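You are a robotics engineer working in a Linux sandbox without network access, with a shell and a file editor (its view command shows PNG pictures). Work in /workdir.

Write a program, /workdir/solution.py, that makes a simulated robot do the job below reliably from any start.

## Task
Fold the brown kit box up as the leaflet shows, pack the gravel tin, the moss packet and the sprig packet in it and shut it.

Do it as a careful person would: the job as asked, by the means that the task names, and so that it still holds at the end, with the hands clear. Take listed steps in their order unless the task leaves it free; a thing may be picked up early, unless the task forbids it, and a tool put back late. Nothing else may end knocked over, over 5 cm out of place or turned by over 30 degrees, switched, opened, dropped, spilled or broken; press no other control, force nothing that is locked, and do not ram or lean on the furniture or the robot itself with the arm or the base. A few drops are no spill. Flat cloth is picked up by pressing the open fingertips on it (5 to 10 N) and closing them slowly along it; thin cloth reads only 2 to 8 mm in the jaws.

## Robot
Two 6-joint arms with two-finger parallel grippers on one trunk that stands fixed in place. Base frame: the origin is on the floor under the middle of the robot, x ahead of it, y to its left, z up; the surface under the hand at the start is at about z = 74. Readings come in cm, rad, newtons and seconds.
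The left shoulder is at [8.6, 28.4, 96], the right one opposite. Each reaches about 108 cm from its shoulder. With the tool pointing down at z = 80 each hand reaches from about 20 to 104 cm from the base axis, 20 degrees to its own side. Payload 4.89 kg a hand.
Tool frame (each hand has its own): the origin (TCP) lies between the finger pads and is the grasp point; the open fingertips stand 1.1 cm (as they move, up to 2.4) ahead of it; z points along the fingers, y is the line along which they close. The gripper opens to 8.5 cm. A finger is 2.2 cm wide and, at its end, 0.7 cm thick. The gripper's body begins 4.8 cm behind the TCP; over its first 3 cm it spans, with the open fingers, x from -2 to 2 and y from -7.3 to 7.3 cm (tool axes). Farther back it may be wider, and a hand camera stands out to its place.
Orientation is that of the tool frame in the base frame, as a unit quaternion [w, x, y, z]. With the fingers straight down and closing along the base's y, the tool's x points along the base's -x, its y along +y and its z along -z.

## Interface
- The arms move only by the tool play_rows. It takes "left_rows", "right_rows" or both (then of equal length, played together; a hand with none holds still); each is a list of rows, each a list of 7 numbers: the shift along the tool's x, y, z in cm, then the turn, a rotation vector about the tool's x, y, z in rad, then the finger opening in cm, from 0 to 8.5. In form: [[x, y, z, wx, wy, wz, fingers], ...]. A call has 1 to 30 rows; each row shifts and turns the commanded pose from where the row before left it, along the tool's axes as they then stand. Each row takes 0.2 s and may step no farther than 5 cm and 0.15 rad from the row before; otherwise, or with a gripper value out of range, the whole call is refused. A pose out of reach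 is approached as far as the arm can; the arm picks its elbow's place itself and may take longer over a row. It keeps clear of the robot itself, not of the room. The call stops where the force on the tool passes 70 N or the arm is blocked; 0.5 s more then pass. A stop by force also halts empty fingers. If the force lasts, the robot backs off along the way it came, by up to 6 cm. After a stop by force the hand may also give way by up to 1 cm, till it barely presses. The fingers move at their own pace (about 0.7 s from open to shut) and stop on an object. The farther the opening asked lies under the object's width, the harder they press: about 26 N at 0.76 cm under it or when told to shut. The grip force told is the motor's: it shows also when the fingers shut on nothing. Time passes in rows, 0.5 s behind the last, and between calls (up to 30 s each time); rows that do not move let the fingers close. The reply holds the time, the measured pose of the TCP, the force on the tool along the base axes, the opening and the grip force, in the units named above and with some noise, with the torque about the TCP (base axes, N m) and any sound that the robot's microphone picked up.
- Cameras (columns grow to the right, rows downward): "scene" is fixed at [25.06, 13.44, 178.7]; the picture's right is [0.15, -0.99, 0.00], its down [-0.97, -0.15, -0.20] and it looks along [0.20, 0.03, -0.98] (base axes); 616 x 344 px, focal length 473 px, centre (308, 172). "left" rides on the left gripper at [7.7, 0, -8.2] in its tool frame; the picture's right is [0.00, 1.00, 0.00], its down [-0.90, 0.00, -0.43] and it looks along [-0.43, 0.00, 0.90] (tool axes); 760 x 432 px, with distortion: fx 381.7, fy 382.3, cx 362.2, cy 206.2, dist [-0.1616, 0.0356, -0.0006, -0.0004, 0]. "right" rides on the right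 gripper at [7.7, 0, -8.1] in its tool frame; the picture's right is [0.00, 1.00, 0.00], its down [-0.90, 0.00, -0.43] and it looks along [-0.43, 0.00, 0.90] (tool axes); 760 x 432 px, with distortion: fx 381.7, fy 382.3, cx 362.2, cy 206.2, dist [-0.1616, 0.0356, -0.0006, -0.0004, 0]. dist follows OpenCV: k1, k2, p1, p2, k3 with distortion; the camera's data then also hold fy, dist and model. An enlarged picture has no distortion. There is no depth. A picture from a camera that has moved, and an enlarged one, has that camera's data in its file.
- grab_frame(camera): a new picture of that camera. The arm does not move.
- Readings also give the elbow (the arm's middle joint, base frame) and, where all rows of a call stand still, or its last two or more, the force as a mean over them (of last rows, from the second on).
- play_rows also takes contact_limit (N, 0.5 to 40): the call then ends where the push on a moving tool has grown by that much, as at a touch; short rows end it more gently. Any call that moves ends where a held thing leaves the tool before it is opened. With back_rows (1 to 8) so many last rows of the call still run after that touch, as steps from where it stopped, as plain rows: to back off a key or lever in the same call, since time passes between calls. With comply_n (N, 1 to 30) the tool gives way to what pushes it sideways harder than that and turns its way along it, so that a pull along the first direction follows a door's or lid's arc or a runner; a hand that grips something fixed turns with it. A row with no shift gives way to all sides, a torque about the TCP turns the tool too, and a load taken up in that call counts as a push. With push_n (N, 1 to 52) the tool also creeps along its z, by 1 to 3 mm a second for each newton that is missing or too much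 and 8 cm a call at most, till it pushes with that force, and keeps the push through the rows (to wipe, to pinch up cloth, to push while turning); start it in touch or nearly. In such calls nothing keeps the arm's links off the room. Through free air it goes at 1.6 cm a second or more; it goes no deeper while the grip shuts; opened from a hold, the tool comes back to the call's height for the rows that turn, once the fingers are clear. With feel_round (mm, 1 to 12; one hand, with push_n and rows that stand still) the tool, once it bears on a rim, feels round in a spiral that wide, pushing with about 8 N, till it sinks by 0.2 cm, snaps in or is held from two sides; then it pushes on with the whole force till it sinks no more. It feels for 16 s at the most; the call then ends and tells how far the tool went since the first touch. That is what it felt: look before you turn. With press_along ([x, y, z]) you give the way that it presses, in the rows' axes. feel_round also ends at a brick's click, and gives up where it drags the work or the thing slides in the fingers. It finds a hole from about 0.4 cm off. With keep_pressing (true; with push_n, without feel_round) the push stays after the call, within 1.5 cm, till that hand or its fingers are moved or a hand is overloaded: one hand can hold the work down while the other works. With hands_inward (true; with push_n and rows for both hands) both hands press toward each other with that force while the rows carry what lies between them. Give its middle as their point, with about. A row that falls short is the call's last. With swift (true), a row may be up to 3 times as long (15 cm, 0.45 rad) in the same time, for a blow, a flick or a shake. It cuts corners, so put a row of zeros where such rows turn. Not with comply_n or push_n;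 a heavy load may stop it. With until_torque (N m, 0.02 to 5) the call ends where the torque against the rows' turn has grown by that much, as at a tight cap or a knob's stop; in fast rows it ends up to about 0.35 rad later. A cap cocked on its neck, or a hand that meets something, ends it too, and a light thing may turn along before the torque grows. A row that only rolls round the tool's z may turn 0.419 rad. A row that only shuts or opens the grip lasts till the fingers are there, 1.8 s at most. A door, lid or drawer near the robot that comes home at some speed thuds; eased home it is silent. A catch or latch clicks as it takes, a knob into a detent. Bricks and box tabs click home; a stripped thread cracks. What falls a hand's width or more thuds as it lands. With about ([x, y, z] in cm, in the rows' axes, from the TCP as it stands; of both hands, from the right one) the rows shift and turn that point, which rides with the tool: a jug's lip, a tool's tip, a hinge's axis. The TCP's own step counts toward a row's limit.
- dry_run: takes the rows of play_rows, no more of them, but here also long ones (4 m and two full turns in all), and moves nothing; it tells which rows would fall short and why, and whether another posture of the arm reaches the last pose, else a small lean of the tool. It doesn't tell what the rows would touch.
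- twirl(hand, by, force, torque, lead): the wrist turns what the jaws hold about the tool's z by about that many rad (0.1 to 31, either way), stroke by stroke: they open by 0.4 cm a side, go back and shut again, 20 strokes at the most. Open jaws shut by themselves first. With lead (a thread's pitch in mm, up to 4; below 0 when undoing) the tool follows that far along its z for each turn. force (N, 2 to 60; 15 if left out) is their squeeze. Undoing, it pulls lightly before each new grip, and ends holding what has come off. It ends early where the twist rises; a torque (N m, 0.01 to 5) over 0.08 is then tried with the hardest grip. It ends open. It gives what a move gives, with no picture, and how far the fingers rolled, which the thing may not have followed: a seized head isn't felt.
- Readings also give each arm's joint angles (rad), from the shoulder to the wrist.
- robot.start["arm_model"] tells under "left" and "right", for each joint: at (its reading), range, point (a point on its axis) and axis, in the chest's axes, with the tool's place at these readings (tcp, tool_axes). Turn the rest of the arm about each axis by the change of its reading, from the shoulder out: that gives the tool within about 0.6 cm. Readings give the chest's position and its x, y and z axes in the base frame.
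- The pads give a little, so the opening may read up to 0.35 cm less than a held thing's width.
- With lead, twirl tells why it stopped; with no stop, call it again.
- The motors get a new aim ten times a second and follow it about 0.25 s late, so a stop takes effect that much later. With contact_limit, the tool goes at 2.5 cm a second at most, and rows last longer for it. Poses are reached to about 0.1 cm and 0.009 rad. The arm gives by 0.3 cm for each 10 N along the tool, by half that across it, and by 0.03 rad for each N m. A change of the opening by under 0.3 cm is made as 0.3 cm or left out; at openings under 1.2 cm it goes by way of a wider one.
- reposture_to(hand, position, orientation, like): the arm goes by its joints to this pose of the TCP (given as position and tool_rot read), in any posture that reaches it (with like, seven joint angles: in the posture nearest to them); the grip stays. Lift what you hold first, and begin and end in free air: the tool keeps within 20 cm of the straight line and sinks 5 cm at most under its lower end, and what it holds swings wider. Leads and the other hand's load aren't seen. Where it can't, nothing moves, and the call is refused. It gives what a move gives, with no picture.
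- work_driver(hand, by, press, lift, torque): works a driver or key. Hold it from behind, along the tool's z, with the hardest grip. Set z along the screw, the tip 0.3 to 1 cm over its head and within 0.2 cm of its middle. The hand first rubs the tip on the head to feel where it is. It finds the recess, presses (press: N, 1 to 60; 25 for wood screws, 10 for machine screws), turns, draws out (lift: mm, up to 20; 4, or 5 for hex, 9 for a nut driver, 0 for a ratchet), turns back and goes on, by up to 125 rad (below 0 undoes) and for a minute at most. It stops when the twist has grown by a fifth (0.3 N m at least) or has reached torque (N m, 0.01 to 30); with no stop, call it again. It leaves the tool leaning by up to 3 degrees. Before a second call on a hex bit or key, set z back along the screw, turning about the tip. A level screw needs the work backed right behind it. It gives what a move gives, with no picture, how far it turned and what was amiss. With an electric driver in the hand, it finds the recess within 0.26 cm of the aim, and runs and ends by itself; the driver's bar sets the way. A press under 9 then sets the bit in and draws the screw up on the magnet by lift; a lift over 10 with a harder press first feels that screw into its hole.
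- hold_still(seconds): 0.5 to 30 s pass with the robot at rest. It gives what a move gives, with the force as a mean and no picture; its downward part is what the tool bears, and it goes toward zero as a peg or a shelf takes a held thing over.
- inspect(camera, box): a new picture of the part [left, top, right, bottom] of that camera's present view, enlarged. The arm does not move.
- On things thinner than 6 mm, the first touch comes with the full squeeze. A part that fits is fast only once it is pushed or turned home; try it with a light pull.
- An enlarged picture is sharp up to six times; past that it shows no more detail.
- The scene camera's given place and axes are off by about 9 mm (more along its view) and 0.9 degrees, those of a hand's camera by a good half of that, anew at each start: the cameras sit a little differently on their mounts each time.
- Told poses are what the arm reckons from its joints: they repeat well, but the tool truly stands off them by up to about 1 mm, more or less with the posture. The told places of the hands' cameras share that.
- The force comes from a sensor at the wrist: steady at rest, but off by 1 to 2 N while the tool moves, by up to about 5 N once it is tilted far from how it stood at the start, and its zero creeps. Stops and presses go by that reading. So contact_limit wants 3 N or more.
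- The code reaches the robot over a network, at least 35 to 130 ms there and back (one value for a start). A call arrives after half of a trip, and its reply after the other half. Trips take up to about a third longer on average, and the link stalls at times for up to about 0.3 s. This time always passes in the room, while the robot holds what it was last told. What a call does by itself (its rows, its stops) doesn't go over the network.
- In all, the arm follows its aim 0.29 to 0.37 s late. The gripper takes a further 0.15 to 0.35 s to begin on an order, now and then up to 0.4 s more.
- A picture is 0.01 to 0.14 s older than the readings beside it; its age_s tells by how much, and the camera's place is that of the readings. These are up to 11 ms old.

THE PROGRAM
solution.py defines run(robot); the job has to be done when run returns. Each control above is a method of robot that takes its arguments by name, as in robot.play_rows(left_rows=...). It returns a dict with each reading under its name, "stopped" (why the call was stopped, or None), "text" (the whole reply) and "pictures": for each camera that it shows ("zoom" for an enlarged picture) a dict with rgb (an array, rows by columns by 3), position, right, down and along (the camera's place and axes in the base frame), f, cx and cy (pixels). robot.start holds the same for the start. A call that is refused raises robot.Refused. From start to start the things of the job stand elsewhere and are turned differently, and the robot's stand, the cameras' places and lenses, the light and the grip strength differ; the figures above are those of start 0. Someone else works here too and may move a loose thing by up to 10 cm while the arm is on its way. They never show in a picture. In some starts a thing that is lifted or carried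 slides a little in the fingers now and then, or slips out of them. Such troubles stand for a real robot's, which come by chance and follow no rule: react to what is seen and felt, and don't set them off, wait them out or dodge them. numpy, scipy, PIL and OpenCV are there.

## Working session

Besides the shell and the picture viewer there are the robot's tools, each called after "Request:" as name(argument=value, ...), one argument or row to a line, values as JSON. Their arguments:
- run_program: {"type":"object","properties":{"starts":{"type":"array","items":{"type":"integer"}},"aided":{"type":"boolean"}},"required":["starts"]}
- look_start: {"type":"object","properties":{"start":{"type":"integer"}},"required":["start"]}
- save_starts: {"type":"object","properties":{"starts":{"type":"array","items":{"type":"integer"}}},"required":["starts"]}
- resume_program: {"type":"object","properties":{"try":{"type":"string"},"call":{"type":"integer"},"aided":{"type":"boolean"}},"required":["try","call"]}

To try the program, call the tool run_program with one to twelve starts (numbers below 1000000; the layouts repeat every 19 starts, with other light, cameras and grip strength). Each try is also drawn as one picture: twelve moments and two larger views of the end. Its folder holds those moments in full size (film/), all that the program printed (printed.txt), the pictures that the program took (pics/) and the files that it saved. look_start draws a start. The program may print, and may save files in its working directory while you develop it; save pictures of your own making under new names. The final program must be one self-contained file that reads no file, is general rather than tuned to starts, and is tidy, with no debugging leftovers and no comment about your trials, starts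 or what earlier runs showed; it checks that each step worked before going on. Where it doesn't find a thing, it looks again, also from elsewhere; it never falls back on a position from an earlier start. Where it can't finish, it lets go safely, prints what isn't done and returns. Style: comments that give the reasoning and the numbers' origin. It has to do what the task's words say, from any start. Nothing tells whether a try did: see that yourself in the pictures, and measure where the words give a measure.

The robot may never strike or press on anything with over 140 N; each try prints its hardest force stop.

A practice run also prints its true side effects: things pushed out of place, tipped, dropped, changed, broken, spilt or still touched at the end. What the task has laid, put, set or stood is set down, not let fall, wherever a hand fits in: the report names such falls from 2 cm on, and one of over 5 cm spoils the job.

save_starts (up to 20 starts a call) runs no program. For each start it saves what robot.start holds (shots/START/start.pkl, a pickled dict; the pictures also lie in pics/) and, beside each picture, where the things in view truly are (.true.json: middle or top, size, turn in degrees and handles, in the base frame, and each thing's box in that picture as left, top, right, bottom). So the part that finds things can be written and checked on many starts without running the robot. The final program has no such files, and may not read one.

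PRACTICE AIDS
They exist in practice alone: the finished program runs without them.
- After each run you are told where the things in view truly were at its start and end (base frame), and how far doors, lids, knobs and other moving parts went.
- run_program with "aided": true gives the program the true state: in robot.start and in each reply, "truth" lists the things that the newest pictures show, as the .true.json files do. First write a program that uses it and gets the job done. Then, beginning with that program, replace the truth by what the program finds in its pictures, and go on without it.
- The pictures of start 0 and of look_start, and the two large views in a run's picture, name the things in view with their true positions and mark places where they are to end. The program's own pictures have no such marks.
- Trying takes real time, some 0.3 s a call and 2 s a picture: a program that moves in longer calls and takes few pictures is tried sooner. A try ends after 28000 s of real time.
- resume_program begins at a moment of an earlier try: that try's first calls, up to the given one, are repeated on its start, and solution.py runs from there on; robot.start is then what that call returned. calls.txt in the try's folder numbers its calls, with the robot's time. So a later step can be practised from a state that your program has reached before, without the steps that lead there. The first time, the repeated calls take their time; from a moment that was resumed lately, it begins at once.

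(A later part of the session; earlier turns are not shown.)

```bash
cd /workdir && cat src/a_head.py src/b_arms.py src/c_shapes.py
```

```text
"""Fold the brown kit box as the leaflet shows, pack the three things in it and shut it.

The hands' cameras find the blank by fitting a jointed model of it to its outline. The blank is
slid to where both arms reach round it; then one hand holds it while the other folds. Card springs
back, so each crease is bent well past its final angle and looked at afterward.

Lengths are cm, forces N and angles degrees unless a name says otherwise.

The box frame has its origin on the table under the middle of the box's floor, y toward the
lid and z up. Once the blank is squared up, x points away from the robot and y to its left.
"""

import re
from collections import namedtuple
from contextlib import suppress
from functools import partial

import cv2
import numpy as np
from scipy.optimize import least_squares
from scipy.spatial.transform import Rotation

X, Y, Z = np.eye(3)
HANDS = ("left", "right")


class Trouble(Exception):
    """A move or a step did not go as planned."""


# ---------------------------------------------------------------- geometry

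Pose = namedtuple("Pose", "position rotation opening")


def vec(*values):
    return np.array(values, float)


def cos(degrees):
    return np.cos(np.radians(degrees))


def sin(degrees):
    return np.sin(np.radians(degrees))


def turn(axis, degrees):
    return Rotation.from_rotvec(np.radians(degrees) * np.asarray(axis, float)).as_matrix()


def tool(camera, lean_x=0.0, lean_y=0.0):
    """Fingers down, the camera on the side `camera`, the wrist leaning toward +x and +y.

    The camera is never put on the +x side, where the wrist joint runs out of travel.
    """
    upright = np.column_stack([camera, np.cross(-Z, camera), -Z])
    return turn(vec(-lean_y, lean_x, 0), 1) @ upright


def tip_ahead(opening):
    """How far the fingertips stand ahead of the TCP: 1.1 cm open, 2.35 cm shut.

    Each finger swings on a 5.7 cm link, so its tip follows an arc between the two.
    """
    return 1.09 + 0.92 * (np.sqrt(5.705**2 - (opening / 2 - 0.5) ** 2) - 4.3)


class Frame:
    """A level frame on the table top."""

    def __init__(self, x, y, yaw, table_z):
        self.x, self.y, self.yaw, self.table_z = x, y, yaw, table_z
        self.origin = vec(x, y, table_z)
        self.rotation = turn(Z, yaw)

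    def to_base(self, points):
        return np.asarray(points, float) @ self.rotation.T + self.origin

    def from_base(self, points):
        return (np.asarray(points, float) - self.origin) @ self.rotation

    def tip(self, point, rotation, opening, finger=0):
        """The pose that puts the fingertips at `point`.

        With finger = +1 or -1 it is the inner edge of the finger on that side of the tool's y.
        """
        rotation = self.rotation @ rotation
        reach = vec(0, finger * opening / 2, tip_ahead(opening))
        return Pose(self.to_base(point) - rotation @ reach, rotation, opening)

    def gap(self, other):
        """How far the frames differ at the worst, 20 cm from the middle (the box's size)."""
        return (np.hypot(self.x - other.x, self.y - other.y)
                + 20 * abs(np.radians(self.yaw - other.yaw)))


# ---------------------------------------------------------------- arms

def too_close(hand, pose):
    """The level shift that the wrist lacks to be clear of its own arm's base; mostly none.

    By the arm's model the wrist lies 24.2 cm behind the TCP and the first joint's axis stands at
    (6, 42). The robot keeps the two 28.5 cm apart; 30 leaves a margin.
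    """
    wrist = pose.position - 24.2 * pose.rotation[:, 2]
    outward = (wrist - vec(6, 42 if hand == "left" else -42, 0)) * (1, 1, 0)
    radius = np.linalg.norm(outward)
    return max(0, 30 - radius) * outward / radius


class Arms:
    """Moves the hands along absolute poses; the robot itself takes only relative rows."""

    ROWS_PER_CALL = 30
    TURN_PER_ROW = 0.13  # rad; a row may turn 0.15

    def __init__(self, robot):
        self.robot = robot
        # What may spoil an attempt; the last two arise where a picture shows nothing to fit.
        self.hitches = (Trouble, robot.Refused, ValueError, cv2.error)
        self.reply = robot.start
        self.clicks = 0
        self.aim = {hand: self.measured(hand) for hand in HANDS}

    def measured(self, hand):
        w, x, y, z = self.reply[hand + "_tool_rot"]
        return Pose(vec(*self.reply[hand + "_position"]),
                    Rotation.from_quat([x, y, z, w]).as_matrix(),
                    float(np.clip(self.width(hand), 0, 8.5)))

    def width(self, hand):
        return self.reply[hand + "_grip_width"]

    def force(self, hand):
        return vec(*self.reply[hand + "_wrist_force"])

    def fingertips(self, hand, finger=0):
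        position, rotation, opening = self.measured(hand)
        return position + rotation @ vec(0, finger * opening / 2, tip_ahead(opening))

    def sync(self, hand):
        """Take the measured pose for the commanded one: true after a stop, and in free air."""
        self.aim[hand] = self.measured(hand)._replace(opening=self.aim[hand].opening)

    def note(self, reply):
        self.reply = reply
        for line in reply["text"].splitlines():
            if line.startswith("heard"):
                self.clicks += line.count("click")

    def wait(self, seconds=0.5):
        self.note(self.robot.hold_still(seconds=seconds))

    def picture(self, hand):
        return self.robot.grab_frame(camera=hand)["pictures"][hand]

    def cut_into_rows(self, paths, step):
        """One pose per row and hand; the hands pass their n-th waypoints together."""
        last = {hand: self.aim[hand] for hand in paths}
        poses = {hand: [] for hand in paths}
        for index in range(max(map(len, paths.values()))):
            goal = {hand: path[min(index, len(path) - 1)] for hand, path in paths.items()}
            shift = {hand: goal[hand].position - last[hand].position for hand in paths}
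            twist = {hand: Rotation.from_matrix(last[hand].rotation.T @ goal[hand].rotation)
                     .as_rotvec() for hand in paths}
            count = int(np.ceil(max(1, *(np.linalg.norm(s) / step for s in shift.values()),
                                    *(np.linalg.norm(t) / self.TURN_PER_ROW
                                      for t in twist.values()))))
            for hand in paths:
                poses[hand] += [
                    Pose(last[hand].position + part * shift[hand],
                         last[hand].rotation @ Rotation.from_rotvec(part * twist[hand]).as_matrix(),
                         goal[hand].opening)
                    for part in np.arange(1, count + 1) / count]
            last = goal
        return poses

    def rows(self, hand, poses):
        rows, last = [], self.aim[hand]
        for pose in poses:
            shift = last.rotation.T @ (pose.position - last.position)
            twist = Rotation.from_matrix(last.rotation.T @ pose.rotation).as_rotvec()
            rows.append([float(value) for value in (*shift, *twist, pose.opening)])
            last = pose
        return rows

    def move(self, step=4.0, touch=None, carrying=False, **paths):
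        """Follow a pose or a list of poses with one hand or both, `step` cm a row.

        With `touch` (N) the move ends at a contact of that force, and tells whether it did.
        Card that leaves the pads also stops a call, as a thing lost; unless the hand is
        `carrying` something, that is harmless and the path goes on.
        """
        paths = {hand: [path] if isinstance(path, Pose) else list(path)
                 for hand, path in paths.items()}
        poses = self.cut_into_rows(paths, step)
        options = {} if touch is None else {"contact_limit": touch}
        for _ in range(40):
            chunk = {hand: poses[hand][:self.ROWS_PER_CALL] for hand in poses}
            rows = {hand + "_rows": self.rows(hand, chunk[hand]) for hand in chunk}
            self.note(self.robot.play_rows(**rows, **options))
            stopped = self.reply["stopped"]
            short = re.search(r".*out of reach.*", self.reply["text"])
            in_row = re.search(r"row (\d+)", stopped or "")
            done = int(in_row.group(1)) - 1 if in_row else self.ROWS_PER_CALL - 1
            for hand in chunk:
                self.aim[hand] = chunk[hand][min(done, len(chunk[hand]) - 1)]
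                if stopped or short:
                    self.sync(hand)
            if short:
                raise Trouble(short.group(0))
            if not stopped:
                poses = {hand: poses[hand][self.ROWS_PER_CALL:] for hand in poses}
                if not any(poses.values()):
                    return False
            elif touch is not None and "as much as was asked" in stopped:
                return True
            elif "left the tool" in stopped and not carrying:
                # Cut anew, since the first of the remaining rows now starts from the stop.
                poses = self.cut_into_rows({hand: poses[hand][done:] for hand in poses}, 4.5)
            else:
                raise Trouble(stopped)
        raise Trouble("the arm keeps stopping")

    def go(self, hand, path, **options):
        return self.move(**{hand: path}, **options)

    def travel(self, **goals):
        """Go through free air and come to rest there, which clears the aims of old errors.

        A half turn is made with the camera passing the robot's side.
        """
        paths = {}
        for hand, goal in goals.items():
            start, paths[hand] = self.aim[hand], [goal]
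            bearings = [np.degrees(np.arctan2(pose.rotation[1, 0], pose.rotation[0, 0])) % 360
                        for pose in (start, goal)]
            if np.ptp(bearings) > 150:
                paths[hand].insert(0, Pose((start.position + goal.position) / 2,
                                           turn(Z, np.mean(bearings)) @ tool(X), goal.opening))
        self.move(**paths)
        self.wait()
        for hand in goals:
            self.sync(hand)

    def grip(self, hand, opening):
        self.go(hand, [self.aim[hand]._replace(opening=opening)] * 2)

    def shift(self, hand, offset, **options):
        aim = self.aim[hand]
        return self.go(hand, aim._replace(position=aim.position + offset), **options)

    def press(self, hand, force):
        """Push straight down with `force` and keep it up while the other hand works."""
        _, rotation, opening = self.aim[hand]
        self.note(self.robot.play_rows(
            **{hand + "_rows": [[0, 0, 0, 0, 0, 0, float(opening)]] * 5}, push_n=force,
            keep_pressing=True, press_along=[float(value) for value in rotation.T @ -Z]))
        self.sync(hand)

    def ease_off(self, hand, offset):
        """Back away by `offset` from a press, which left the aim deeper than it is known."""
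        self.shift(hand, offset)
        self.sync(hand)


# ---------------------------------------------------------------- shapes

# The kit's blank as measured lying flat, in the box frame. Hinges lie in the middle of the card.
CARD = 0.3
HALF_X, HALF_Y = 9.15, 9.65  # the floor
WALL = 5.3
EAR_HINGE = 9.35
FRONT_END = -20.9  # the tips of the inner wall's tabs
LID_HINGE, FLAP_HINGE, FLAP_END = 14.95, 33.25, 37.7
WING_HINGE, WING_END = 8.67, 13.25
RIM = WALL + CARD  # the walls' tops over the table
WALL_MIDDLE = -9.32  # the rolled front wall is three layers thick
BACK_CREASE, LID_CREASE = vec(0, HALF_Y, CARD / 2), vec(0, HALF_Y, CARD / 2 + WALL)  # box shut
SIDES = {"far": 1, "near": -1}
ENDS = {"front": -1, "back": 1}
# The creases that the locked front wall holds square.
TRAY = dict.fromkeys(["far side", "near side", "far front ear", "near front ear", "front wall",
                      "wall top", "inner wall"], 90)
BACK = ("back wall", "lid")  # the two that stay loose until the box is shut

Panel = namedtuple("Panel", "parent hinge outward outline")


def mirrored(*half):
    return [(sign * x, y) for x, y in half for sign in (1, -1)]


def list_panels():
    """The panels, each after the one it hangs on; all outlines are convex."""
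    panels = {
        "floor": Panel(None, (0, 0), Y, mirrored((HALF_X, -HALF_Y), (HALF_X, HALF_Y))),
        "front wall": Panel("floor", (0, -HALF_Y), -Y, mirrored((9.15, -HALF_Y), (9.15, -14.96))),
        "wall top": Panel("front wall", (0, -14.96), -Y, mirrored((8.9, -14.96), (8.9, -15.63))),
        "inner wall": Panel("wall top", (0, -15.63), -Y, mirrored((8.9, -15.63), (8.6, -20.6))),
        "back wall": Panel("floor", (0, HALF_Y), Y, mirrored((9.15, HALF_Y), (9.15, LID_HINGE))),
        "lid": Panel("back wall", (0, LID_HINGE), Y,
                     mirrored((WING_HINGE, LID_HINGE), (WING_HINGE, FLAP_HINGE))),
        "flap": Panel("lid", (0, FLAP_HINGE), Y, mirrored((8.2, FLAP_HINGE), (7.2, FLAP_END))),
    }
    top = HALF_X + WALL
    wing = [(WING_HINGE, 15.6), (10.3, 16.15), (11.5, 17.35), (12.5, 18.9), (WING_END, 20.7),
            (WING_END, 30.95), (WING_HINGE, 32.8)]
    ear = [(9.4, EAR_HINGE), (14.3, EAR_HINGE), (14.3, 13.4), (13.3, 15.25), (9.4, 15.25)]
    for side, sx in SIDES.items():
        panels[f"{side} side"] = Panel("floor", (sx * HALF_X, 0), sx * X, [
            (sx * x, sy * EAR_HINGE) for x in (HALF_X, top) for sy in (1, -1)])
        for end, sy in ENDS.items():
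            panels[f"{side} {end} ear"] = Panel(f"{side} side", (0, sy * EAR_HINGE), sy * Y,
                                                [(sx * x, sy * y) for x, y in ear])
        panels[f"{side} tab"] = Panel("inner wall", (0, -20.6), -Y, [
            (sx * x, y) for x in (3.4, 6.8) for y in (-20.6, FRONT_END)])
        panels[f"{side} wing"] = Panel("lid", (sx * WING_HINGE, 0), sx * X,
                                       [(sx * x, y) for x, y in wing])
    return panels


PANELS = list_panels()


def prism(outline, height):
    return np.array([(x, y, z) for z in (0, height) for x, y in outline], float)


def box_solids(folds):
    """The corners of every panel in the box frame, with the creases bent by `folds`."""
    placed, solids = {None: (np.eye(3), np.zeros(3))}, []
    for name, panel in PANELS.items():
        rotation, offset = placed[panel.parent]
        if folds.get(name):
            hinge = vec(*panel.hinge, CARD / 2)
            bend = turn(np.cross(panel.outward, Z), folds[name])
            rotation, offset = rotation @ bend, offset + rotation @ (hinge - bend @ hinge)
        placed[name] = rotation, offset
        solids.append(prism(panel.outline, CARD) @ rotation.T + offset)
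    return solids


# The things to pack: measured length (along their own x) and width, colour, spot in the box.
# The box fills from the back, and each spot leaves the opened fingers room at the walls.
Item = namedtuple("Item", "length width colour spot")
ITEM_HEIGHT = 2.0
ITEMS = {
    "gravel tin": Item(5.3, 5.3, "white", (4.4, 3.0)),
    "moss packet": Item(7.5, 4.5, "green", (-3.2, 3.0)),
    "sprig packet": Item(8.5, 4.0, "pink", (0.0, -3.5)),
}


def item_solid(name):
    length, width = ITEMS[name][:2]
    if length == width:
        outline = [(width / 2 * cos(a), width / 2 * sin(a)) for a in range(0, 360, 20)]
    else:
        outline = mirrored((length / 2, -width / 2), (length / 2, width / 2))
    return prism(outline, ITEM_HEIGHT)
```

```bash
cd /workdir && sed -n 1,420p src/f_job.py
```

```text
# ---------------------------------------------------------------- the job

class Job:
    """The leaflet's steps, each with the looks and checks that go with it."""

    def __init__(self, robot):
        self.arms = Arms(robot)
        self.scene = Scene()
        self.place = None  # where the box is meant to stand for the steps at hand
        self.set_down = set()  # the items that the hand has laid in the box

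    # ---- looking

    def tip(self, point, rotation, opening, finger=0):
        return self.scene.box.tip(point, rotation, opening, finger)

    def fingertips(self, hand, finger=0):
        return self.scene.box.from_base(self.arms.fingertips(hand, finger))

    def views(self, *hands):
        return [View(self.arms.picture(hand), hand, self.scene.mounts) for hand in hands]

    def hover(self, poses, hands=HANDS, creases=()):
        """Go to `poses()` and look; if the box is not where it was, follow it and look again."""
        for _ in range(3):
            self.arms.travel(**{hand: pose._replace(position=pose.position + too_close(hand, pose))
                                for hand, pose in poses().items()})
            if self.scene.fit_box(self.views(*hands), creases) < 1.5:
                return
        raise Trouble("the box keeps moving")

    def overview(self, creases=(), height=28):
        self.hover(lambda: dict(left=self.tip((2, 28, height), tool(Y), 8.5),
                                right=self.tip((2, -14, height), tool(-Y), 8.5)), creases=creases)

    def scan_table(self, shapes=({},)):
        """Look over the whole table, first toward its near edge and then toward its back."""
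        table, views = Frame(0, 0, 0, self.scene.table_z), []
        for y, lean in ((40, 14), (25, -3)):
            self.arms.travel(left=table.tip((38, y, 44), tool(-X, lean), 8.5),
                             right=table.tip((38, y - 52, 44), tool(-X, lean), 8.5))
            views += self.views(*HANDS)
        self.scene.search_box(views, shapes)
        return views

    def survey(self):
        views = self.scan_table()
        self.scene.find_items(views)
        self.scene.measure_room(views)

    def calibrate(self):
        """Views far apart at one heading show a camera's roll, other headings its shift, and
        low ones tell shift from tilt."""
        views = []
        for left, right in (((0, 38, 26, tool(-X, 15)), (0, 0, 26, tool(-X, 15))),
                            ((0, 0, 26, tool(-X, 15)), (0, -38, 26, tool(-X, 15))),
                            ((0, 28, 26, tool(Y)), (0, -16, 26, tool(-Y))),
                            ((0, 36, 12, tool(Y)), (0, -15, 12, tool(-Y))),
                            ((0, 24, 14, tool(-Y)), (0, -14, 14, tool(Y)))):
            self.arms.travel(left=self.tip(left[:3], left[3], 8.5),
                             right=self.tip(right[:3], right[3], 8.5))
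            views += self.views(*HANDS)
        self.scene.calibrate(views)

    # ---- placing the blank

    def work_place(self, y):
        """Square to the robot, at a handy 46 cm if that leaves table beside each side wall.

        A finger needs 16 cm from the middle; 3 cm more are for the errors of seeing and sliding.
        """
        near, far = self.scene.near_edge, self.scene.far_limit
        room = min(19, (far - near) / 2)
        return Frame(np.clip(46, near + room, far - room), y, 0, self.scene.table_z)

    def slide_blank(self, goal):
        """Push the blank over the table under both hands' open pads, set far apart."""
        arms, scene, box = self.arms, self.scene, self.scene.box
        start, end = vec(box.x, box.y, box.yaw), vec(goal.x, goal.y, goal.yaw)
        # The pads creep over the card by a fifth of their way, and so go that much farther.
        way = [Frame(*(start + part * (end - start)), 0) for part in np.linspace(0, 1.2, 9)]
        paths = {}
        for hand, side, places in (("left", 1, range(28, 7, -4)), ("right", -1, [-15])):
            for y in places:
                spot = vec(3 if hand == "left" else 0, y, 0)
                # The fingers fold along their closing line, so they are dragged across it.
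                heading = (way[-1].to_base(spot) - way[0].to_base(spot)) @ way[4].rotation
                heading *= np.sign(heading @ vec(-1, 0.3 * side, 0)) / np.linalg.norm(heading)
                path = [frame.tip(spot, tool(heading), 8.5) for frame in way]
                if not any(too_close(hand, pose).any() for pose in path):
                    break
            self.touch_card(hand, spot[:2], tool(heading), 8.5)
            # The arm gives 0.3 cm to 10 N, so aiming 0.7 cm too low presses with about 20 N.
            paths[hand] = [pose._replace(position=pose.position
                                         + (arms.fingertips(hand)[2] - 0.7) * Z) for pose in path]
        scene.table_z = np.mean([arms.fingertips(hand)[2] for hand in HANDS]) - CARD
        arms.move(step=0.5, touch=40, **paths)
        arms.move(**{hand: arms.aim[hand]._replace(position=arms.aim[hand].position + 9 * Z)
                     for hand in HANDS})
        scene.box = Frame(*end, scene.table_z)

    def drag_tray(self, goal):
        """Once the front wall is locked, it is a handle."""
        point = vec(0, WALL_MIDDLE, 2.6)
        self.pinch("right", point, tool(-X), 3 * CARD)
        self.arms.go("right", goal.tip(point, tool(-X), 0), step=2)
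        self.unpinch("right")
        self.scene.box = goal

    def bring_to_place(self):
        scene, goal = self.scene, self.place
        is_tray = scene.folds.get("front wall", 0) > 80
        move = self.drag_tray if is_tray else self.slide_blank
        for _ in range(7):
            # Turned first and carried sideways after, the lid keeps off what stands behind it.
            askew = abs(scene.box.yaw) > 12
            move(self.work_place(min(goal.y, scene.box.y + 4)) if askew else goal)
            self.overview(height=28 if is_tray else 20)
            if scene.box.gap(goal) < 2:
                return
        raise Trouble("the box does not slide")

    def square_up(self):
        """Bring the blank to where both arms reach all round it, clear of the items."""
        scene = self.scene
        x = self.work_place(0).x
        in_line = [y for name in scene.items for item_x, y, _ in scene.item_outline(name)
                   if abs(item_x - x) < 16]
        # Between y = 22 and 28 the right arm still reaches the front and the left one the back.
        self.place = self.work_place(np.clip(max(in_line, default=0) - FRONT_END + 4, 22, 28))
        self.overview(height=20)
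        self.bring_to_place()

    # ---- ways of handling card

    def touch_card(self, hand, spot, rotation, opening):
        """Come down briskly to 1.6 cm, then creep on till the table bears the fingertips."""
        self.arms.travel(**{hand: self.tip((*spot, 9), rotation, opening)})
        if (self.arms.go(hand, self.tip((*spot, 1.6), rotation, opening), step=0.5, touch=12)
                or not self.arms.go(hand, self.tip((*spot, -0.6), rotation, opening),
                                    step=0.15, touch=4)):
            raise Trouble("the card is not felt where it is seen")

    def hold_down(self, hand, spot, lean, force=45):
        """Press the card onto the table with both fingertips, leaning out of the way.

        45 N keep it still against a push of 20 N. Set wider apart, the fingers would splay.
        """
        self.touch_card(hand, spot, tool(np.sign(lean) * Y, 0, lean), 3.5)
        self.arms.press(hand, force)

    def crease(self, hand, hinge, outward, length, rotation, angle, opening=8.5):
        """Raise a flat panel with the inner face of one finger and fold it over to `angle`.

        No finger gets under card that lies flat, so the pad is pressed against the panel's cut
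        edge and takes it up by friction. Once the panel stays up a little, the finger goes
        under it. After six seconds at `angle` the crease keeps 0.6 of it.
        """
        arms = self.arms
        finger = int(np.sign(rotation[:, 1] @ outward))

        def at(reach, height, lean=5):
            return self.tip(vec(*hinge, height) + reach * outward,
                            turn(np.cross(Z, outward), lean) @ rotation, opening, finger)

        arms.go(hand, [at(length + 0.7, 9), at(length + 0.7, 0.6)])
        arms.go(hand, at(length + 0.7, -0.3), step=0.1, touch=3)
        ground = max(self.fingertips(hand, finger)[2], -0.08)
        unloaded = arms.force(hand)
        # The tip scrapes along the table, or it would ride over the edge. 12 N on the edge
        # lifts the panel and stays well under the push at which the held card slides.
        radius = length - 0.5
        arms.go(hand, [at(length + 0.6, ground - 0.15), at(radius, ground - 0.15)], step=0.2)
        for _ in range(3):
            missing = 12 - (arms.force(hand) - unloaded) @ self.scene.box.rotation @ outward
            if abs(missing) < 1.5:
                break
            radius -= np.clip(missing / 24, -0.4, 0.4)  # arm and pad give 1 cm to 24 N
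            arms.go(hand, at(radius, ground - 0.15), step=0.15)
        # The arc tightens as the crease's resistance builds up, which it does over 25 degrees.
        arc = [(radius - np.interp(a, (0, 25), (0, 0.2)), a) for a in np.linspace(3, 70, 24)]
        arms.go(hand, [at(r * cos(a), ground + r * sin(a)) for r, a in arc], step=0.5)
        arms.go(hand, [at(length * cos(70) + 0.8, length * sin(70) + 0.3),
                       at(length + 0.5, length * sin(70)), at(length + 0.5, 0.9)], step=1.5)
        radius, face = length - 1.1, CARD / 2
        up = [at(length * cos(a) + face * sin(a), max(0.9, length * sin(a) - 1.1))
              for a in np.arange(30, 91, 7.5)]
        over = [at(radius * cos(a) + face * sin(a), face + radius * sin(a) - face * cos(a),
                   np.interp(a, (90, 160), (5, 10))) for a in np.linspace(90, angle, 9)]
        arms.go(hand, up + over[1:], step=1)
        arms.wait(6)
        arms.go(hand, over[-2::-1] + [at(1.5, length - 1), at(1.5, 9)], step=1.5)

    def fold_ear(self, hand, sx, sy, lean, end):
        """Sweep an ear in to the angle `end` with the shut fingers, round its side wall.

        At 3 cm over the table the knuckles pass above the wall, which leans out 0.7 cm there.
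        """
        hinge, rotation = vec(sx * (HALF_X + 0.7), sy * EAR_HINGE, 3), tool(sy * Y, lean)
        # The shut fingers are 2.2 cm wide, 1.4 cm thick at the tips and 2.5 cm just behind them.
        corners = vec(*[(1.1 * u, half * v, -back) for u in (1, -1) for v in (1, -1)
                        for half, back in ((0.7, 0), (1.25, 0.6), (1.25, 2.3 / cos(lean)))])

        def at(angle, gap=0.0, lift=0.0):
            along = vec(-sx * sin(angle), sy * cos(angle), 0)
            outer = vec(sx * cos(angle), sy * sin(angle), 0)
            return self.tip(hinge + touching(corners @ rotation.T, along, outer, 4.2)
                            + gap * outer + lift * Z, rotation, 0)

        self.arms.go(hand, [at(0, 1.5, 7), at(0, 1.5)])
        self.arms.go(hand, [at(a) for a in np.linspace(0, end, 19)], step=1)
        self.arms.wait(6)
        self.arms.go(hand, [at(a) for a in np.linspace(end, 70, 6)] + [at(70, 0.3, 7)], step=2)

    def pinch(self, hand, point, rotation, thickness):
        """Take a standing wall between the pads."""
        arms = self.arms
        arms.travel(**{hand: self.tip(point - 9 * rotation[:, 2], rotation, 3)})
        if arms.go(hand, self.tip(point, rotation, 3), step=0.5, touch=8):
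            raise Trouble("a finger has landed on the wall it was to take")
        arms.go(hand, [self.tip(point, rotation, 0)] * 4)
        self.check_pinch(hand, thickness)

    def check_pinch(self, hand, thickness):
        """The pads' give makes a wall read a little thinner, a slanted grip a little thicker."""
        if not thickness - 0.2 < self.arms.width(hand) < thickness + 0.4:
            raise Trouble("the wall is not between the fingers")

    def unpinch(self, hand, distance=9):
        self.arms.grip(hand, 3)
        self.arms.sync(hand)
        self.arms.shift(hand, -distance * self.arms.aim[hand].rotation[:, 2])

    def rocked(self, point, rotation, pivot, angle):
        """The pose of a hand that pinches the box at `point` and tips it about an edge along x."""
        tipped = turn(X, angle)
        return self.tip(pivot + tipped @ (point - pivot), tipped @ rotation, 0)

    # ---- the leaflet's steps

    def look_while_holding(self, hand, pose, creases):
        self.arms.travel(**{hand: pose})
        if self.scene.fit_box(self.views(hand), creases) > 2.5:
            raise Trouble("the box has slid from under the holding hand")

    def look_from_front(self, creases=()):
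        self.look_while_holding("right", self.tip((0, -18, 16), tool(-Y), 8.5), creases)

    def look_from_back(self, creases=(), y=42):
        self.look_while_holding("left", self.tip((0, y, 17), tool(Y), 8.5), creases)

    def hold_floor(self):
        """Have the left hand hold the floor down, unless it does so already."""
        if self.fingertips("left")[2] > 1.5:
            self.hover(lambda: dict(left=self.tip((0, 6, 14), tool(Y, 0, 30), 3.5),
                                    right=self.tip((0, -22, 18), tool(-Y), 8.5)), hands=["right"])
            self.hold_down("left", (0, 4), 30)
            self.look_from_front()

    def fold_until(self, name, least, expected, fold, look):
        """Fold a panel and look at it, until it stays at `least` degrees or more."""
        for _ in range(3):
            if self.scene.folds.get(name, 0) < least:
                fold()
                self.scene.folds[name] = expected
                look([name])
        if self.scene.folds[name] < least:
            raise Trouble(f"the {name} does not stay folded")

    def raise_sides(self):
        """Step 2. The ears stop a side wall at 137 degrees, so it comes back to about 77."""
        self.hold_floor()
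        for side, sx in SIDES.items():
            fold = partial(self.crease, "right", (sx * HALF_X, -4), sx * X, WALL, tool(-Y), 137)
            self.fold_until(f"{side} side", 66, 75, fold, self.look_from_front)

    def fold_front_ears(self):
        """Step 3, in front. From 146 degrees an ear comes back to 80, clear of the front wall."""
        self.hold_floor()
        for side, sx in SIDES.items():
            fold = partial(self.fold_ear, "right", sx, -1, 0, 146)
            self.fold_until(f"{side} front ear", 70, 80, fold, self.look_from_front)
        self.arms.ease_off("left", 12 * Z)

    def fold_back_ears(self):
        """Step 3, at the back. These ears must stand square, or they keep the back wall open.

        At the near ear the left wrist leans away from its own arm.
        """
        self.hover(lambda: dict(left=self.tip((0, 30, 18), tool(Y), 8.5),
                                right=self.tip((0, -4, 14), tool(-Y, 0, -30), 4)), hands=["left"])
        self.hold_down("right", (0, -2), -30)
        self.look_from_back(y=30)
        for side, sx in SIDES.items():
            fold = partial(self.fold_ear, "left", sx, 1, 0 if sx > 0 else 20, 160)
            self.fold_until(f"{side} back ear", 75, 88, fold, partial(self.look_from_back, y=30))
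        self.arms.ease_off("right", 12 * Z)

    def bend_front_wall_over(self, grip_point, holder):
        """Get under the flat front end and lead it up and over, till the inner wall lies level."""
        arms, slanted = self.arms, tool(-X, 0, -30)

        def tipped(angles):
            return [self.rocked(grip_point, holder, vec(0, HALF_Y, 0), -a) for a in angles]

        def raising(angle):
            along, outer = vec(0, -cos(angle), sin(angle)), vec(0, -sin(angle), -cos(angle))
            return self.tip(vec(-1, -HALF_Y, CARD / 2) + 9.7 * along + CARD / 2 * outer
                            - 0.8 * slanted[:, 1], slanted, 0)

        def rolling(angle):
            rotation = tool(-X, 0, np.interp(angle, (0, 90), (-30, 0)))
            along, outer = vec(0, sin(angle), cos(angle)), vec(0, -cos(angle), sin(angle))
            hinge = vec(-1, -HALF_Y + 0.67 * sin(angle / 2), 5.46 + 0.67 * cos(angle / 2))
            corners = vec(*[(0, half * v, -back) for v in (1, -1)
                            for half, back in ((0.7, 0), (1.25, 0.6))])
            return self.tip(hinge + touching(corners @ rotation.T, along, outer, 3.5), rotation, 0)

        # Tipping the tray back by 9 degrees lifts the front end 4.8 cm: room for a finger.
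        arms.go("left", tipped((3, 6, 9)), step=0.5)
        arms.go("right", [self.tip((-1, y, z), slanted, 0)
                          for y, z in ((-24, 6), (-21.5, 1.6), (-20.3, 0.8))], step=1.5)
        arms.go("left", tipped((6, 3, 0)), step=0.3)
        arms.press("left", 15)
        arms.go("right", [raising(a) for a in range(15, 91, 5)]
                + [rolling(a) for a in range(5, 81, 5)], step=1)
        # The wall would spring out if let go, so the inner finger keeps it down while the hand
        # opens and the outer finger goes behind the front wall.
        arms.go("right", self.tip((-1, -5.6, 6), tool(-X), 0), step=0.4)
        if np.linalg.norm(arms.force("right")) < 3:  # its two creases push back with about 9 N
            raise Trouble("the front wall has not come along")
        for opening in (1.4, 2.8, 4.3):
            arms.go("right", self.tip((-1, -6, 6), tool(-X), opening, 1), step=0.3)
        # The near ear has been swept along and props the inner wall. Each time the wall is eased,
        # the ear springs half of the way back.
        for height in (5, 6.2) * 4:
            arms.go("right", self.tip((-1, -6.05, height), tool(-X), 4.3, 1), step=0.4)

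    def hook_front_wall(self):
        """The same for a wall that has been rolled before and has sprung out again.

        The outer finger pushes the front wall up, and the inner one comes down on the inner wall.
        """
        arms, slanted = self.arms, tool(-X, 0, -45)
        arms.press("left", 15)
        up = [vec(-1, -HALF_Y - 4.5 * cos(a) - 0.2, 4.5 * sin(a)) for a in range(30, 91, 10)]
        arms.go("right", self.tip(up[0] - 7 * slanted[:, 2], slanted, 8.5, -1))
        arms.go("right", [self.tip(point, slanted, 8.5, -1) for point in up], step=1)
        for opening in (7, 5.5, 4.3):
            arms.go("right", self.tip(up[-1], slanted, opening, -1), step=0.5)
        arms.go("right", [self.tip(up[-1], tool(-X, 0, lean), 4.3, -1) for lean in (-30, -15, 0)],
                step=0.5)

    def lock_front_wall(self):
        """Roll the level inner wall down between the right hand's fingers and seat its tabs."""
        arms = self.arms

        def at(y, z, opening, finger=0):
            return self.tip((-1, y, z), tool(-X), opening, finger)

        # The inner finger bends the inner wall down, and the two walls are then drawn together.
        arms.go("right", at(-6.05, 1.9, 4.3, 1), step=0.4)
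        for opening, height in ((3, 1.5), (2, 1.6)):
            arms.go("right", at(-10, height, opening, -1), step=0.3)
        # The tabs drag on the floor unless the hand rises a little as it shuts.
        for height in (1.9, 2.2, 2.5, 2.8, 3.1):
            arms.go("right", [at(-9.15, height, 0)] * 3, step=0.15)
            if arms.width("right") < 1.25:
                break
        if not 2.5 * CARD < arms.width("right") < 2.1:
            raise Trouble("the rolled wall is not between the fingers")
        # The pads, sliding down the pinched wall at about 33 N, draw the tabs into the slots.
        for _ in range(4):
            loose = arms.width("right") + 0.6
            arms.grip("right", loose)
            arms.go("right", [at(WALL_MIDDLE, 3.4, loose)] + [at(WALL_MIDDLE, 3.4, 0)] * 4,
                    step=0.5)
            arms.go("right", at(WALL_MIDDLE - 0.15, 0.4, 0), step=0.15)
            arms.go("right", at(WALL_MIDDLE, 1.5, 0))
            if self.tabs_are_home():
                break
        arms.grip("right", 4)
        arms.go("right", at(WALL_MIDDLE, 8, 4))
        self.press_wall_top()
        if not self.tabs_are_home():
            raise Trouble("the tabs have not clicked into their slots")

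    def tabs_are_home(self):
        """Each of the two tabs clicks as its slot takes it; nothing else here clicks."""
        return self.arms.clicks >= 2

    def press_wall_top(self):
        """Seat the inner wall fully: 30 N on its upper crease, long enough for that to set."""
        above, on, below = (self.tip((-1, -8.9, RIM + z), tool(-X), 0) for z in (4, 0.6, -1.5))
        self.arms.go("right", [above] * 4 + [on])
        self.arms.go("right", below, step=0.1, touch=38)
        self.arms.wait(4)
        self.arms.go("right", above)

    def roll_front_wall(self):
        """Steps 4 to 6: the front wall up, over the ears, and its tabs into the floor's slots.

        The far side is held upright all the while, or the front wall would slip between the two
        splayed sides.
        """
        arms, folds = self.arms, self.scene.folds
        holder, grip_point = tool(Y, 0, 30), vec(HALF_X, 2, 2.3)
        self.hover(lambda: dict(left=self.tip((9.9, 4, 12), holder, 4),
                                right=self.tip((0, -22, 18), tool(-Y), 8.5)), hands=["right"])
        arms.travel(right=self.tip((-1, -25, 12), tool(-X, 0, -30), 0))
        # The far side leans out, so the open fingers come down astride it 0.75 cm farther out.
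        arms.go("left", self.tip((9.9, 2, 8), holder, 4))
        if arms.go("left", self.tip((9.9, 2, 2.3), holder, 4), step=0.5, touch=8):
            raise Trouble("a finger has landed on the far side")
        arms.go("left", [self.tip(grip_point, holder, 2.5)] + [self.tip(grip_point, holder, 0)] * 4)
        self.check_pinch("left", CARD)
        if folds.get("front wall", 0) > 80:  # rolled in already, with the tabs beside their slots
            arms.press("left", 15)
            arms.go("right", self.tip((-1, -6.05, 9), tool(-X), 4.3, 1))
        elif folds.get("wall top", 0) + folds.get("inner wall", 0) > 55:
```

```bash
cd /workdir && sed -n 420,830p src/f_job.py
```

```text
        elif folds.get("wall top", 0) + folds.get("inner wall", 0) > 55:
            self.hook_front_wall()
        else:
            self.bend_front_wall_over(grip_point, holder)
        folds.update({"front wall": 50, "wall top": 45, "inner wall": 55})  # if it springs out
        self.lock_front_wall()
        self.unpinch("left")
        folds.update(TRAY)

    def raise_back_wall(self):
        """Step 7. Pushing on the lid would bend the lid's own crease instead, so the lid stays
        on the table and the tray is stood up over the back wall's crease and let down again.

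        The left hand keeps the crease on the table. The half newton metre that it takes would
        turn the card between the pads, so the right hand pushes from under the floor.
        """
        arms, point, rotation = self.arms, vec(HALF_X, 7.2, 1.9), tool(Y, 0, -45)
        lifter = tool(-X, 0, -40)

        def rocking(angles):
            return [self.rocked(point - 0.1 * Z, rotation, vec(0, HALF_Y, 0.05), -a)
                    for a in angles]

        def lifting(angles):
            # The floor's front edge lies on the finger's flank at first, later on its tip.
            return [self.tip(vec(-3, HALF_Y, 0) + turn(X, -a)
                             @ (0, -17.4, -np.interp(a, (20, 35, 50, 90), (2.6, 1.85, 1.25, 0.6))),
                             lifter, 0) for a in angles]

        self.overview()
        aside = self.tip((-3, -36, 16), lifter, 0)
        arms.travel(right=aside)
        self.pinch("left", point, rotation, CARD)
        arms.go("left", rocking(range(0, 21, 5)), step=0.5)
        arms.go("right", self.tip((-3, -14, 5), lifter, 0))
        arms.go("right", [self.tip((-3, y, 1.1), lifter, 0) for y in (-11.5, -9)] + lifting([20]),
                step=1)
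        arms.move(left=rocking(range(20, 93, 4)), right=lifting(range(20, 93, 4)), step=1.5)
        arms.wait(6)
        arms.go("right", [self.tip((-3, -12, 22), lifter, 0), aside])
        arms.go("left", rocking(range(90, -1, -5)), step=0.5)
        self.unpinch("left")
        self.scene.folds.update({"back wall": 30, "lid": 0})
        self.overview(BACK)
        if self.scene.folds["back wall"] < 17:  # under the lid's weight it comes back to 30
            raise Trouble("the back wall has not kept its crease")

    def in_box(self, name):
        return name in self.scene.items and np.abs(
            self.scene.box.from_base(self.scene.item_outline(name))[:, :2]).max() < HALF_Y

    def sighted(self, name, x, y, height):
        """Take a picture from over a point of the table; tells whether the item is in it."""
        pose = Frame(0, 0, 0, self.scene.table_z).tip((x, y, height), tool(-X), 8.5)
        self.arms.travel(right=pose._replace(position=pose.position + too_close("right", pose)))
        return name in self.scene.find_items(self.views("right"))

    def look_closely(self, name):
        """Look from right above the item's last place, then from aside, out of the glare."""
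        for dx, dy, height in ((0, 0, 14), (-4, -7, 18), (-6, 0, 28), (0, 0, 14)):
            before = self.scene.items[name]
            if self.sighted(name, before.x + dx, before.y + dy, height) and np.linalg.norm(
                    self.scene.items[name].origin - before.origin) < 3:
                return True
        return False

    def search_table(self, name):
        """From 40 cm up, these views between them cover all the table that the arm reaches."""
        spots = ((45, 0), (45, -25), (65, -25), (65, 0), (45, 22), (30, -12), (32, 22))
        return any(self.sighted(name, x, y, 40) and self.look_closely(name) for x, y in spots)

    def look_for(self, name):
        """Look where the item was seen last, then all over the table, then at the front wall."""
        if name in self.scene.items and self.look_closely(name) or self.search_table(name):
            return
        self.rake_front_wall(ITEMS[name].spot[0])
        if not self.search_table(name):
            raise Trouble(f"the {name} is nowhere to be seen")

    def draw_along(self, start, shift, lowest):
        """Come down over `start` with the shut fingers and draw what they meet along by `shift`.

        Tells whether they met something above the height `lowest`.
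        """
        arms, table = self.arms, Frame(*start[:2], 0, self.scene.table_z)
        rotation = tool(shift / np.linalg.norm(shift) * (-1 if shift[0] > 0.5 else 1))
        arms.travel(right=table.tip(10 * Z, rotation, 0))
        met = arms.go("right", table.tip(lowest * Z, rotation, 0), step=0.3, touch=4)
        arms.shift("right", -0.15 * Z)
        # The pads creep over it by a fifth of their way.
        arms.shift("right", 1.2 * shift, step=0.4, touch=12)
        arms.shift("right", 8 * Z)
        return met

    def steady_box(self):
        """Hold the box by its lid, or it would slide along with an item that is drawn in it."""
        self.overview(BACK)
        self.hold_down("left", (0, 20), 5, force=15)

    def rake_front_wall(self, x):
        """An item that slips as it crosses the wall may stay on it, or on its edge beside it.

        The fingers first draw it off by its top. Once they fit behind it, they tip it over.
        """
        self.steady_box()
        box = self.scene.box
        # 1.9 cm from the wall's middle the fingers just pass it. At 3.4 cm they clear an item that
        # lies flat and meet one on its edge, the lowest of which is 4 cm tall.
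        for side in (1, -1):
            for _ in range(3):
                if not self.draw_along(box.to_base((x, WALL_MIDDLE + 1.9 * side, 0)),
                                       box.rotation @ (0, 4 * side, 0), 3.4):
                    break
        self.let_go()

    def best_grip(self, name, shift=(0, 0)):
        """The freest grip across an item, were it moved by `shift`: clearance, frame, opening."""
        scene, item, (length, width) = self.scene, self.scene.items[name], ITEMS[name][:2]
        grips = []
        for yaw in (0, 30, -30, 60, -60, 90) if length == width else [item.yaw]:
            for opening in (width + 2.5, width + 1.3):
                frame = Frame(item.x + shift[0], item.y + shift[1], yaw, scene.table_z)
                # The fingers' backs, and the links that stand out 3.5 cm over their tips.
                hand = [(x, sign * (opening / 2 + y), z) for x in (-1.3, 0, 1.3) for sign in (1, -1)
                        for y, z in ((0, 0.8), (0.6, 0.8), (1.25, 1.4), (1.65, 4.3), (2.05, 4.3))]
                grips.append((min(scene.clearance(frame.to_base(hand), name), 0.5), frame, opening))
        return max(grips, key=lambda grip: grip[0])

    def nudge(self, name):
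        """Draw an item clear of its neighbours with the fingertips on its top."""
        scene, item = self.scene, self.scene.items[name]
        low, high = scene.near_edge + 6, scene.far_limit - 6

        def merit(shift):
            way = [scene.item_outline(name) + part * shift for part in (0.3, 0.6, 1)]
            if (not min(low, item.x) <= item.x + shift[0] <= max(high, item.x)
                    or scene.clearance(np.concatenate(way), name) < -0.1):
                return -9
            return self.best_grip(name, shift)[0]

        shift = max((length * vec(cos(a), sin(a), 0) for length in (2, 4, 6)
                     for a in range(0, 360, 30)), key=merit)
        with suppress(*self.arms.hitches):  # the grip is worth trying all the same
            if self.in_box(name):
                self.steady_box()
            self.draw_along(item.origin + 0.5 * shift / np.linalg.norm(shift), shift, 1.5)
        self.let_go()

    def pack_item(self, name):
        arms, spot = self.arms, ITEMS[name].spot
        _, frame, opening = self.best_grip(name)
        # Close to the robot, the wrist (26 cm over the tips) leans away from its own arm.
        shift = too_close("right", frame.tip((0, 0, 0.8), tool(-X), opening)) @ frame.rotation
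        rotation = tool(-X, *np.degrees(shift[:2] / 26))
        floor = CARD * self.in_box(name)
        arms.travel(right=frame.tip((0, 0, 8), rotation, opening))
        # A wall or another item may stop the hand early, yet with the item between the pads.
        arms.go("right", frame.tip((0, 0, floor + 0.8), rotation, opening), step=0.5, touch=5)
        if self.fingertips("right")[2] > 2 * ITEM_HEIGHT:
            raise Trouble(f"a finger has landed on something beside the {name}")
        arms.grip("right", 0)
        width = arms.width("right")
        # The pads' give takes up to 0.35 cm off the reading. The three items differ by more.
        if not -0.45 < width - ITEMS[name].width < 0.3:
            raise Trouble(f"the {name} is not between the fingers")

        def carry(frame, points, **options):
            poses = [frame.tip(point, rotation, width)._replace(opening=0) for point in points]
            arms.go("right", poses, carrying=True, **options)
            if arms.width("right") < width - 0.5:
                raise Trouble(f"the {name} has slipped from the fingers")

        # A slip must not let it fall far, so it is carried just over the other items (tips at
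        # 4 cm) and raised only to cross the wall (tips at 8 cm).
        height, way = 4, [(spot[0], -17, 4), (spot[0], -17, 8), (spot[0], -3, 8)]
        if self.in_box(name):
            way = []
        elif self.fingertips("right")[1] > -17:
            height, way = 8, way[2:]
        carry(frame, [(0, 0, height)], step=3)
        carry(self.scene.box, way + [(*spot, 4)], step=3)
        carry(self.scene.box, [(*spot, 0.6 + CARD)], step=0.4, touch=4)
        self.set_down.add(name)
        self.scene.items[name] = Frame(*self.scene.box.to_base((*spot, 0))[:2], self.scene.box.yaw,
                                       self.scene.table_z)
        arms.grip("right", min(width + 1.1, 8.5))
        arms.shift("right", 9 * Z)

    def pack(self):
        """In the task's order. An item that has merely fallen in is taken up and laid properly."""
        for name in ITEMS:
            for attempt in range(6):
                if name in self.set_down and self.in_box(name):
                    break
                self.set_down.discard(name)
                self.overview(BACK)
                self.look_for(name)
                # After three misses, something unseen may be in the fingers' way.
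                if self.best_grip(name)[0] < 0 or attempt == 3:
                    self.nudge(name)
                    self.look_for(name)
                try:
                    self.pack_item(name)
                except self.arms.hitches as trouble:
                    print(f"Trying again: {trouble}")
                    self.let_go()
                self.look_for(name)
            if not self.in_box(name):
                raise Trouble(f"the {name} does not get into the box")

    def draw_tray_over(self):
        """To where the items lay, so that the left arm reaches round the lid."""
        self.place = self.work_place(-8)
        self.overview(BACK)
        if self.scene.box.gap(self.place) > 2:
            self.bring_to_place()

    def fold_wings_and_flap(self):
        """Step 8, with the lid laid on the table for it.

        The wings must stand square to pass inside the side walls. The flap is left at about 63
        degrees: it then springs against the front wall and keeps the lid shut.
        """
        self.arms.travel(left=self.tip((0, 46, 22), tool(Y), 8.5))
        self.hold_down("right", (0, 19.5), -25)
        self.scene.folds.update({"back wall": 0, "lid": 0})
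        self.look_from_back()
        fold = partial(self.crease, "left", (0, FLAP_HINGE), Y, FLAP_END - FLAP_HINGE, tool(-X),
                       110, opening=3)
        self.fold_until("flap", 45, 62, fold, self.look_from_back)
        self.scene.folds["flap"] = 62  # from behind, its outline is the same at 115 degrees
        for side, sx in SIDES.items():
            fold = partial(self.crease, "left", (sx * WING_HINGE, 28), sx * X,
                           WING_END - WING_HINGE, tool(Y), 160)
            self.fold_until(f"{side} wing", 75, 92, fold, self.look_from_back)
        self.arms.ease_off("right", 12 * Z)

    def behind(self, hinge, reach, angle):
        """The left hand's shut fingers on the outside of a panel that stands at `angle`."""
        pusher = tool(Y, 0, 45)
        along, outer = vec(0, cos(angle), sin(angle)), vec(0, sin(angle), -cos(angle))
        corners = np.outer((1.1, -1.1), pusher[:, 0])
        return self.tip(hinge + touching(corners, along, outer, reach), pusher, 0)

    def stand_lid_up(self):
        """Tip the tray forward to get a finger under the lid's end, and lead the lid up."""
        arms, pusher, point = self.arms, tool(Y, 0, 45), vec(0, WALL_MIDDLE, 2.4)

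        def tipped(angles):
            return [self.rocked(point, tool(-X), vec(0, -HALF_Y - CARD / 2, 0), a) for a in angles]

        def under_end(angles):
            # Back wall and lid are 23.6 cm long together; the fingers reach 2.5 cm under the end.
            return [self.tip(BACK_CREASE + 23.75 * vec(0, cos(a), sin(a)) + pusher @ (1.1, 0, 2.5),
                             pusher, 0) for a in angles]

        self.pinch("right", point, tool(-X), 3 * CARD)
        arms.travel(left=self.tip((0, 40, 10), pusher, 0))
        arms.go("left", self.tip((0, 37, 2), pusher, 0))
        arms.go("right", tipped(range(2, 13, 2)), step=0.5)
        arms.go("left", under_end([9]), step=1)
        arms.move(left=under_end((10, 14, 18)), right=tipped((8, 4, 0)), step=1)
        arms.go("left", under_end(range(22, 47, 4))
                + [self.behind(BACK_CREASE, 21, a) for a in range(50, 96, 5)], step=2)
        arms.go("left", [self.behind(LID_CREASE, reach, 98) for reach in (14, 12, 10)], step=1.5)
        self.unpinch("right", 5)

    def lean_lid_over(self):
        """Bend the lid's own crease to 65 degrees, while the right hand holds the front wall.

        The fingers' slanted ends come down on the wall's outer edge, and so also bar its way.
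        """
        arms, holder = self.arms, tool(-Y, 0, -40)
        arms.go("right", [self.tip((0, y, z), holder, 6) for y, z in ((-12, 8), (-10, 6.8))])
        if not arms.go("right", self.tip((0, -10, 4.5), holder, 6), step=0.15, touch=3):
            raise Trouble("the front wall is not felt where it is seen")
        arms.press("right", 10)
        if self.fingertips("right")[2] < RIM - 1:
            raise Trouble("the fingers have slid off the front wall")
        arms.go("left", [self.behind(LID_CREASE, 10, a) for a in range(100, 141, 5)], step=1.5)
        arms.wait(3)
        arms.ease_off("right", 0.6 * Z)
        arms.go("right", self.tip((0, -22, 14), holder, 6))
        arms.go("left", [self.behind(LID_CREASE, reach, a)
                         for a, reach in ((145, 9.3), (150, 8.6), (155, 8))], step=1.5)
        self.scene.folds.update({"back wall": 90, "lid": 64})
        self.look_from_front()

    def tuck_flap(self):
        """The right hand straddles the lid's front corner, which it bends in and leads down."""
        arms, backstop = self.arms, tool(Y, 0, 30)

        def astride(gape, out, hinge_y):
            """One finger on the lid, which gapes by `gape`, and one on the flap.

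            With `out` at 0 they hold the flap square. The pushed back wall gives to `hinge_y`.
            """
            along, outer = vec(0, -cos(gape), sin(gape)), vec(0, sin(gape), cos(gape))
            reach = FLAP_HINGE - LID_HINGE + out - 7 * cos(22)
            return self.tip(vec(0, hinge_y, LID_CREASE[2]) + reach * along + CARD / 2 * outer,
                            tool(-X, 0, gape - 22), 7, 1)

        arms.go("right", [self.tip((0, -16, 22), tool(-X), 7), astride(40, 3, HALF_Y)])
        arms.go("right", [astride(gape, 3, HALF_Y) for gape in (35, 30, 24)], step=1.5)
        # The lid is now under the right hand; the left one goes behind the box as a backstop.
        arms.go("left", [self.tip((0, 7, 14), tool(Y, 0, 45), 0)]
                + [self.tip(point, backstop, 8.5) for point in ((0, 16, 12), (0, 14, 1))])
        arms.go("left", self.tip((0, 11.15, 1), backstop, 8.5), step=1)
        arms.go("right", [astride(24, out, 10.35) for out in (1.5, 0.5, -0.5)]
                + [astride(gape, -0.5, 10.35) for gape in (20, 16, 13, 10)], step=0.5)
        arms.go("right", [astride(gape, 2.5, 10.65) for gape in (10, 6, 3, 0, -1)], step=0.5)
        arms.wait(3)
        arms.shift("right", 10 * Z)
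        arms.go("left", [self.tip((0, 15, 3), backstop, 8.5), self.tip((0, 30, 20), backstop, 8.5)])

    def lid_gape(self):
        self.overview(BACK)
        return 180 - self.scene.folds["back wall"] - self.scene.folds["lid"]

    def shut(self):
        """Step 9, from wherever the lid stands. Within 12 degrees of shut, its flap is in."""
        folds, gape = self.scene.folds, self.lid_gape()
        if gape > 140:
            self.stand_lid_up()
        elif gape > 12:
            self.arms.travel(left=self.tip((0, 32, 18), tool(Y, 0, 45), 0),
                             right=self.tip((0, -22, 14), tool(-Y, 0, -40), 0))
        if gape > 12:
            self.lean_lid_over()
            self.tuck_flap()
            folds.update({"back wall": 88, "lid": 92, "flap": 75})
            gape = self.lid_gape()
        if gape < 12:
            self.press_wall_top()  # handling the tray lets the rolled wall creep up
            gape = self.lid_gape()
        if gape > 4 or folds["back wall"] < 80:  # 4 degrees are what the view is good for
            raise Trouble("the lid stands open")

    # ---- carrying on after trouble

    def let_go(self):
        """Set down what hangs in the fingers, open them and draw both hands back and up."""
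        arms, hitches = self.arms, self.arms.hitches
        arms.wait(1)  # fingers that have lost their load take that long to shut
        for hand in ("right", "left"):
            height = arms.fingertips(hand)[2] - self.scene.table_z
            with suppress(*hitches):
                if arms.width(hand) > arms.aim[hand].opening + 1.5 and height > 1.5:
                    arms.shift(hand, (1 - height) * Z, step=0.4, touch=4)
            if height < 24:
                with suppress(*hitches):
                    arms.grip(hand, min(max(arms.width(hand) + 1.5, 3), 8.5))
                    arms.ease_off(hand, -8 * arms.aim[hand].rotation[:, 2])
                with suppress(*hitches):
                    arms.shift(hand, max(0, self.scene.table_z + 26 - arms.fingertips(hand)[2]) * Z)

    def find_box_again(self):
        """After trouble the box may have moved and its loose panels may stand otherwise."""
        # Should the box have to be searched for, these are the shapes that a step can leave it in.
        if self.tabs_are_home():
            self.scene.folds.update(TRAY)
            loose, angles = BACK, [(0, 0), (25, 0), (75, 50), (88, 92)]
        else:
            loose = ("front wall", "wall top", "inner wall", "far side", "near side")
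            angles = [(5, 0, 0), (50, 45, 55), (90, 80, 100, 90, 90)]
        try:
            self.overview(loose)
        except Trouble:
            self.scan_table([{**self.scene.folds, **dict(zip(loose, shape))} for shape in angles])
            self.overview(loose)
        if self.scene.box.gap(self.place) > 5:
            self.bring_to_place()

    def work(self, steps):
        """Each step has four attempts."""
        for index, step in enumerate(steps):
            for attempt in range(4):
                try:
                    if attempt and self.place is not None:
                        self.find_box_again()
                    step()
                    break
                except self.arms.hitches as trouble:
                    print(f"Trouble in {step.__name__}: {trouble}")
                    self.let_go()
            else:
                print("Not done:", ", ".join(left.__name__ for left in steps[index:]))
                return
        print("The box is folded, packed and shut.")


def touching(corners, along, outer, reach):
    """Where fingertips must be, from a hinge, to touch a panel `reach` cm along its outer face.

    `corners` are the fingers' corners as seen from the tips. The contact passes smoothly from
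    one corner to the next as the panel turns.
    """
    depth = -corners @ outer
    weights = np.exp(4 * (depth - depth.max()))
    contact = weights @ corners / weights.sum()
    return (reach - contact @ along) * along + (CARD / 2 + depth.max()) * outer


def run(robot):
    job = Job(robot)
    job.work([job.survey, job.square_up, job.calibrate, job.raise_sides, job.fold_front_ears,
              job.fold_back_ears, job.roll_front_wall, job.raise_back_wall, job.pack,
              job.draw_tray_over, job.fold_wings_and_flap, job.shut])
```

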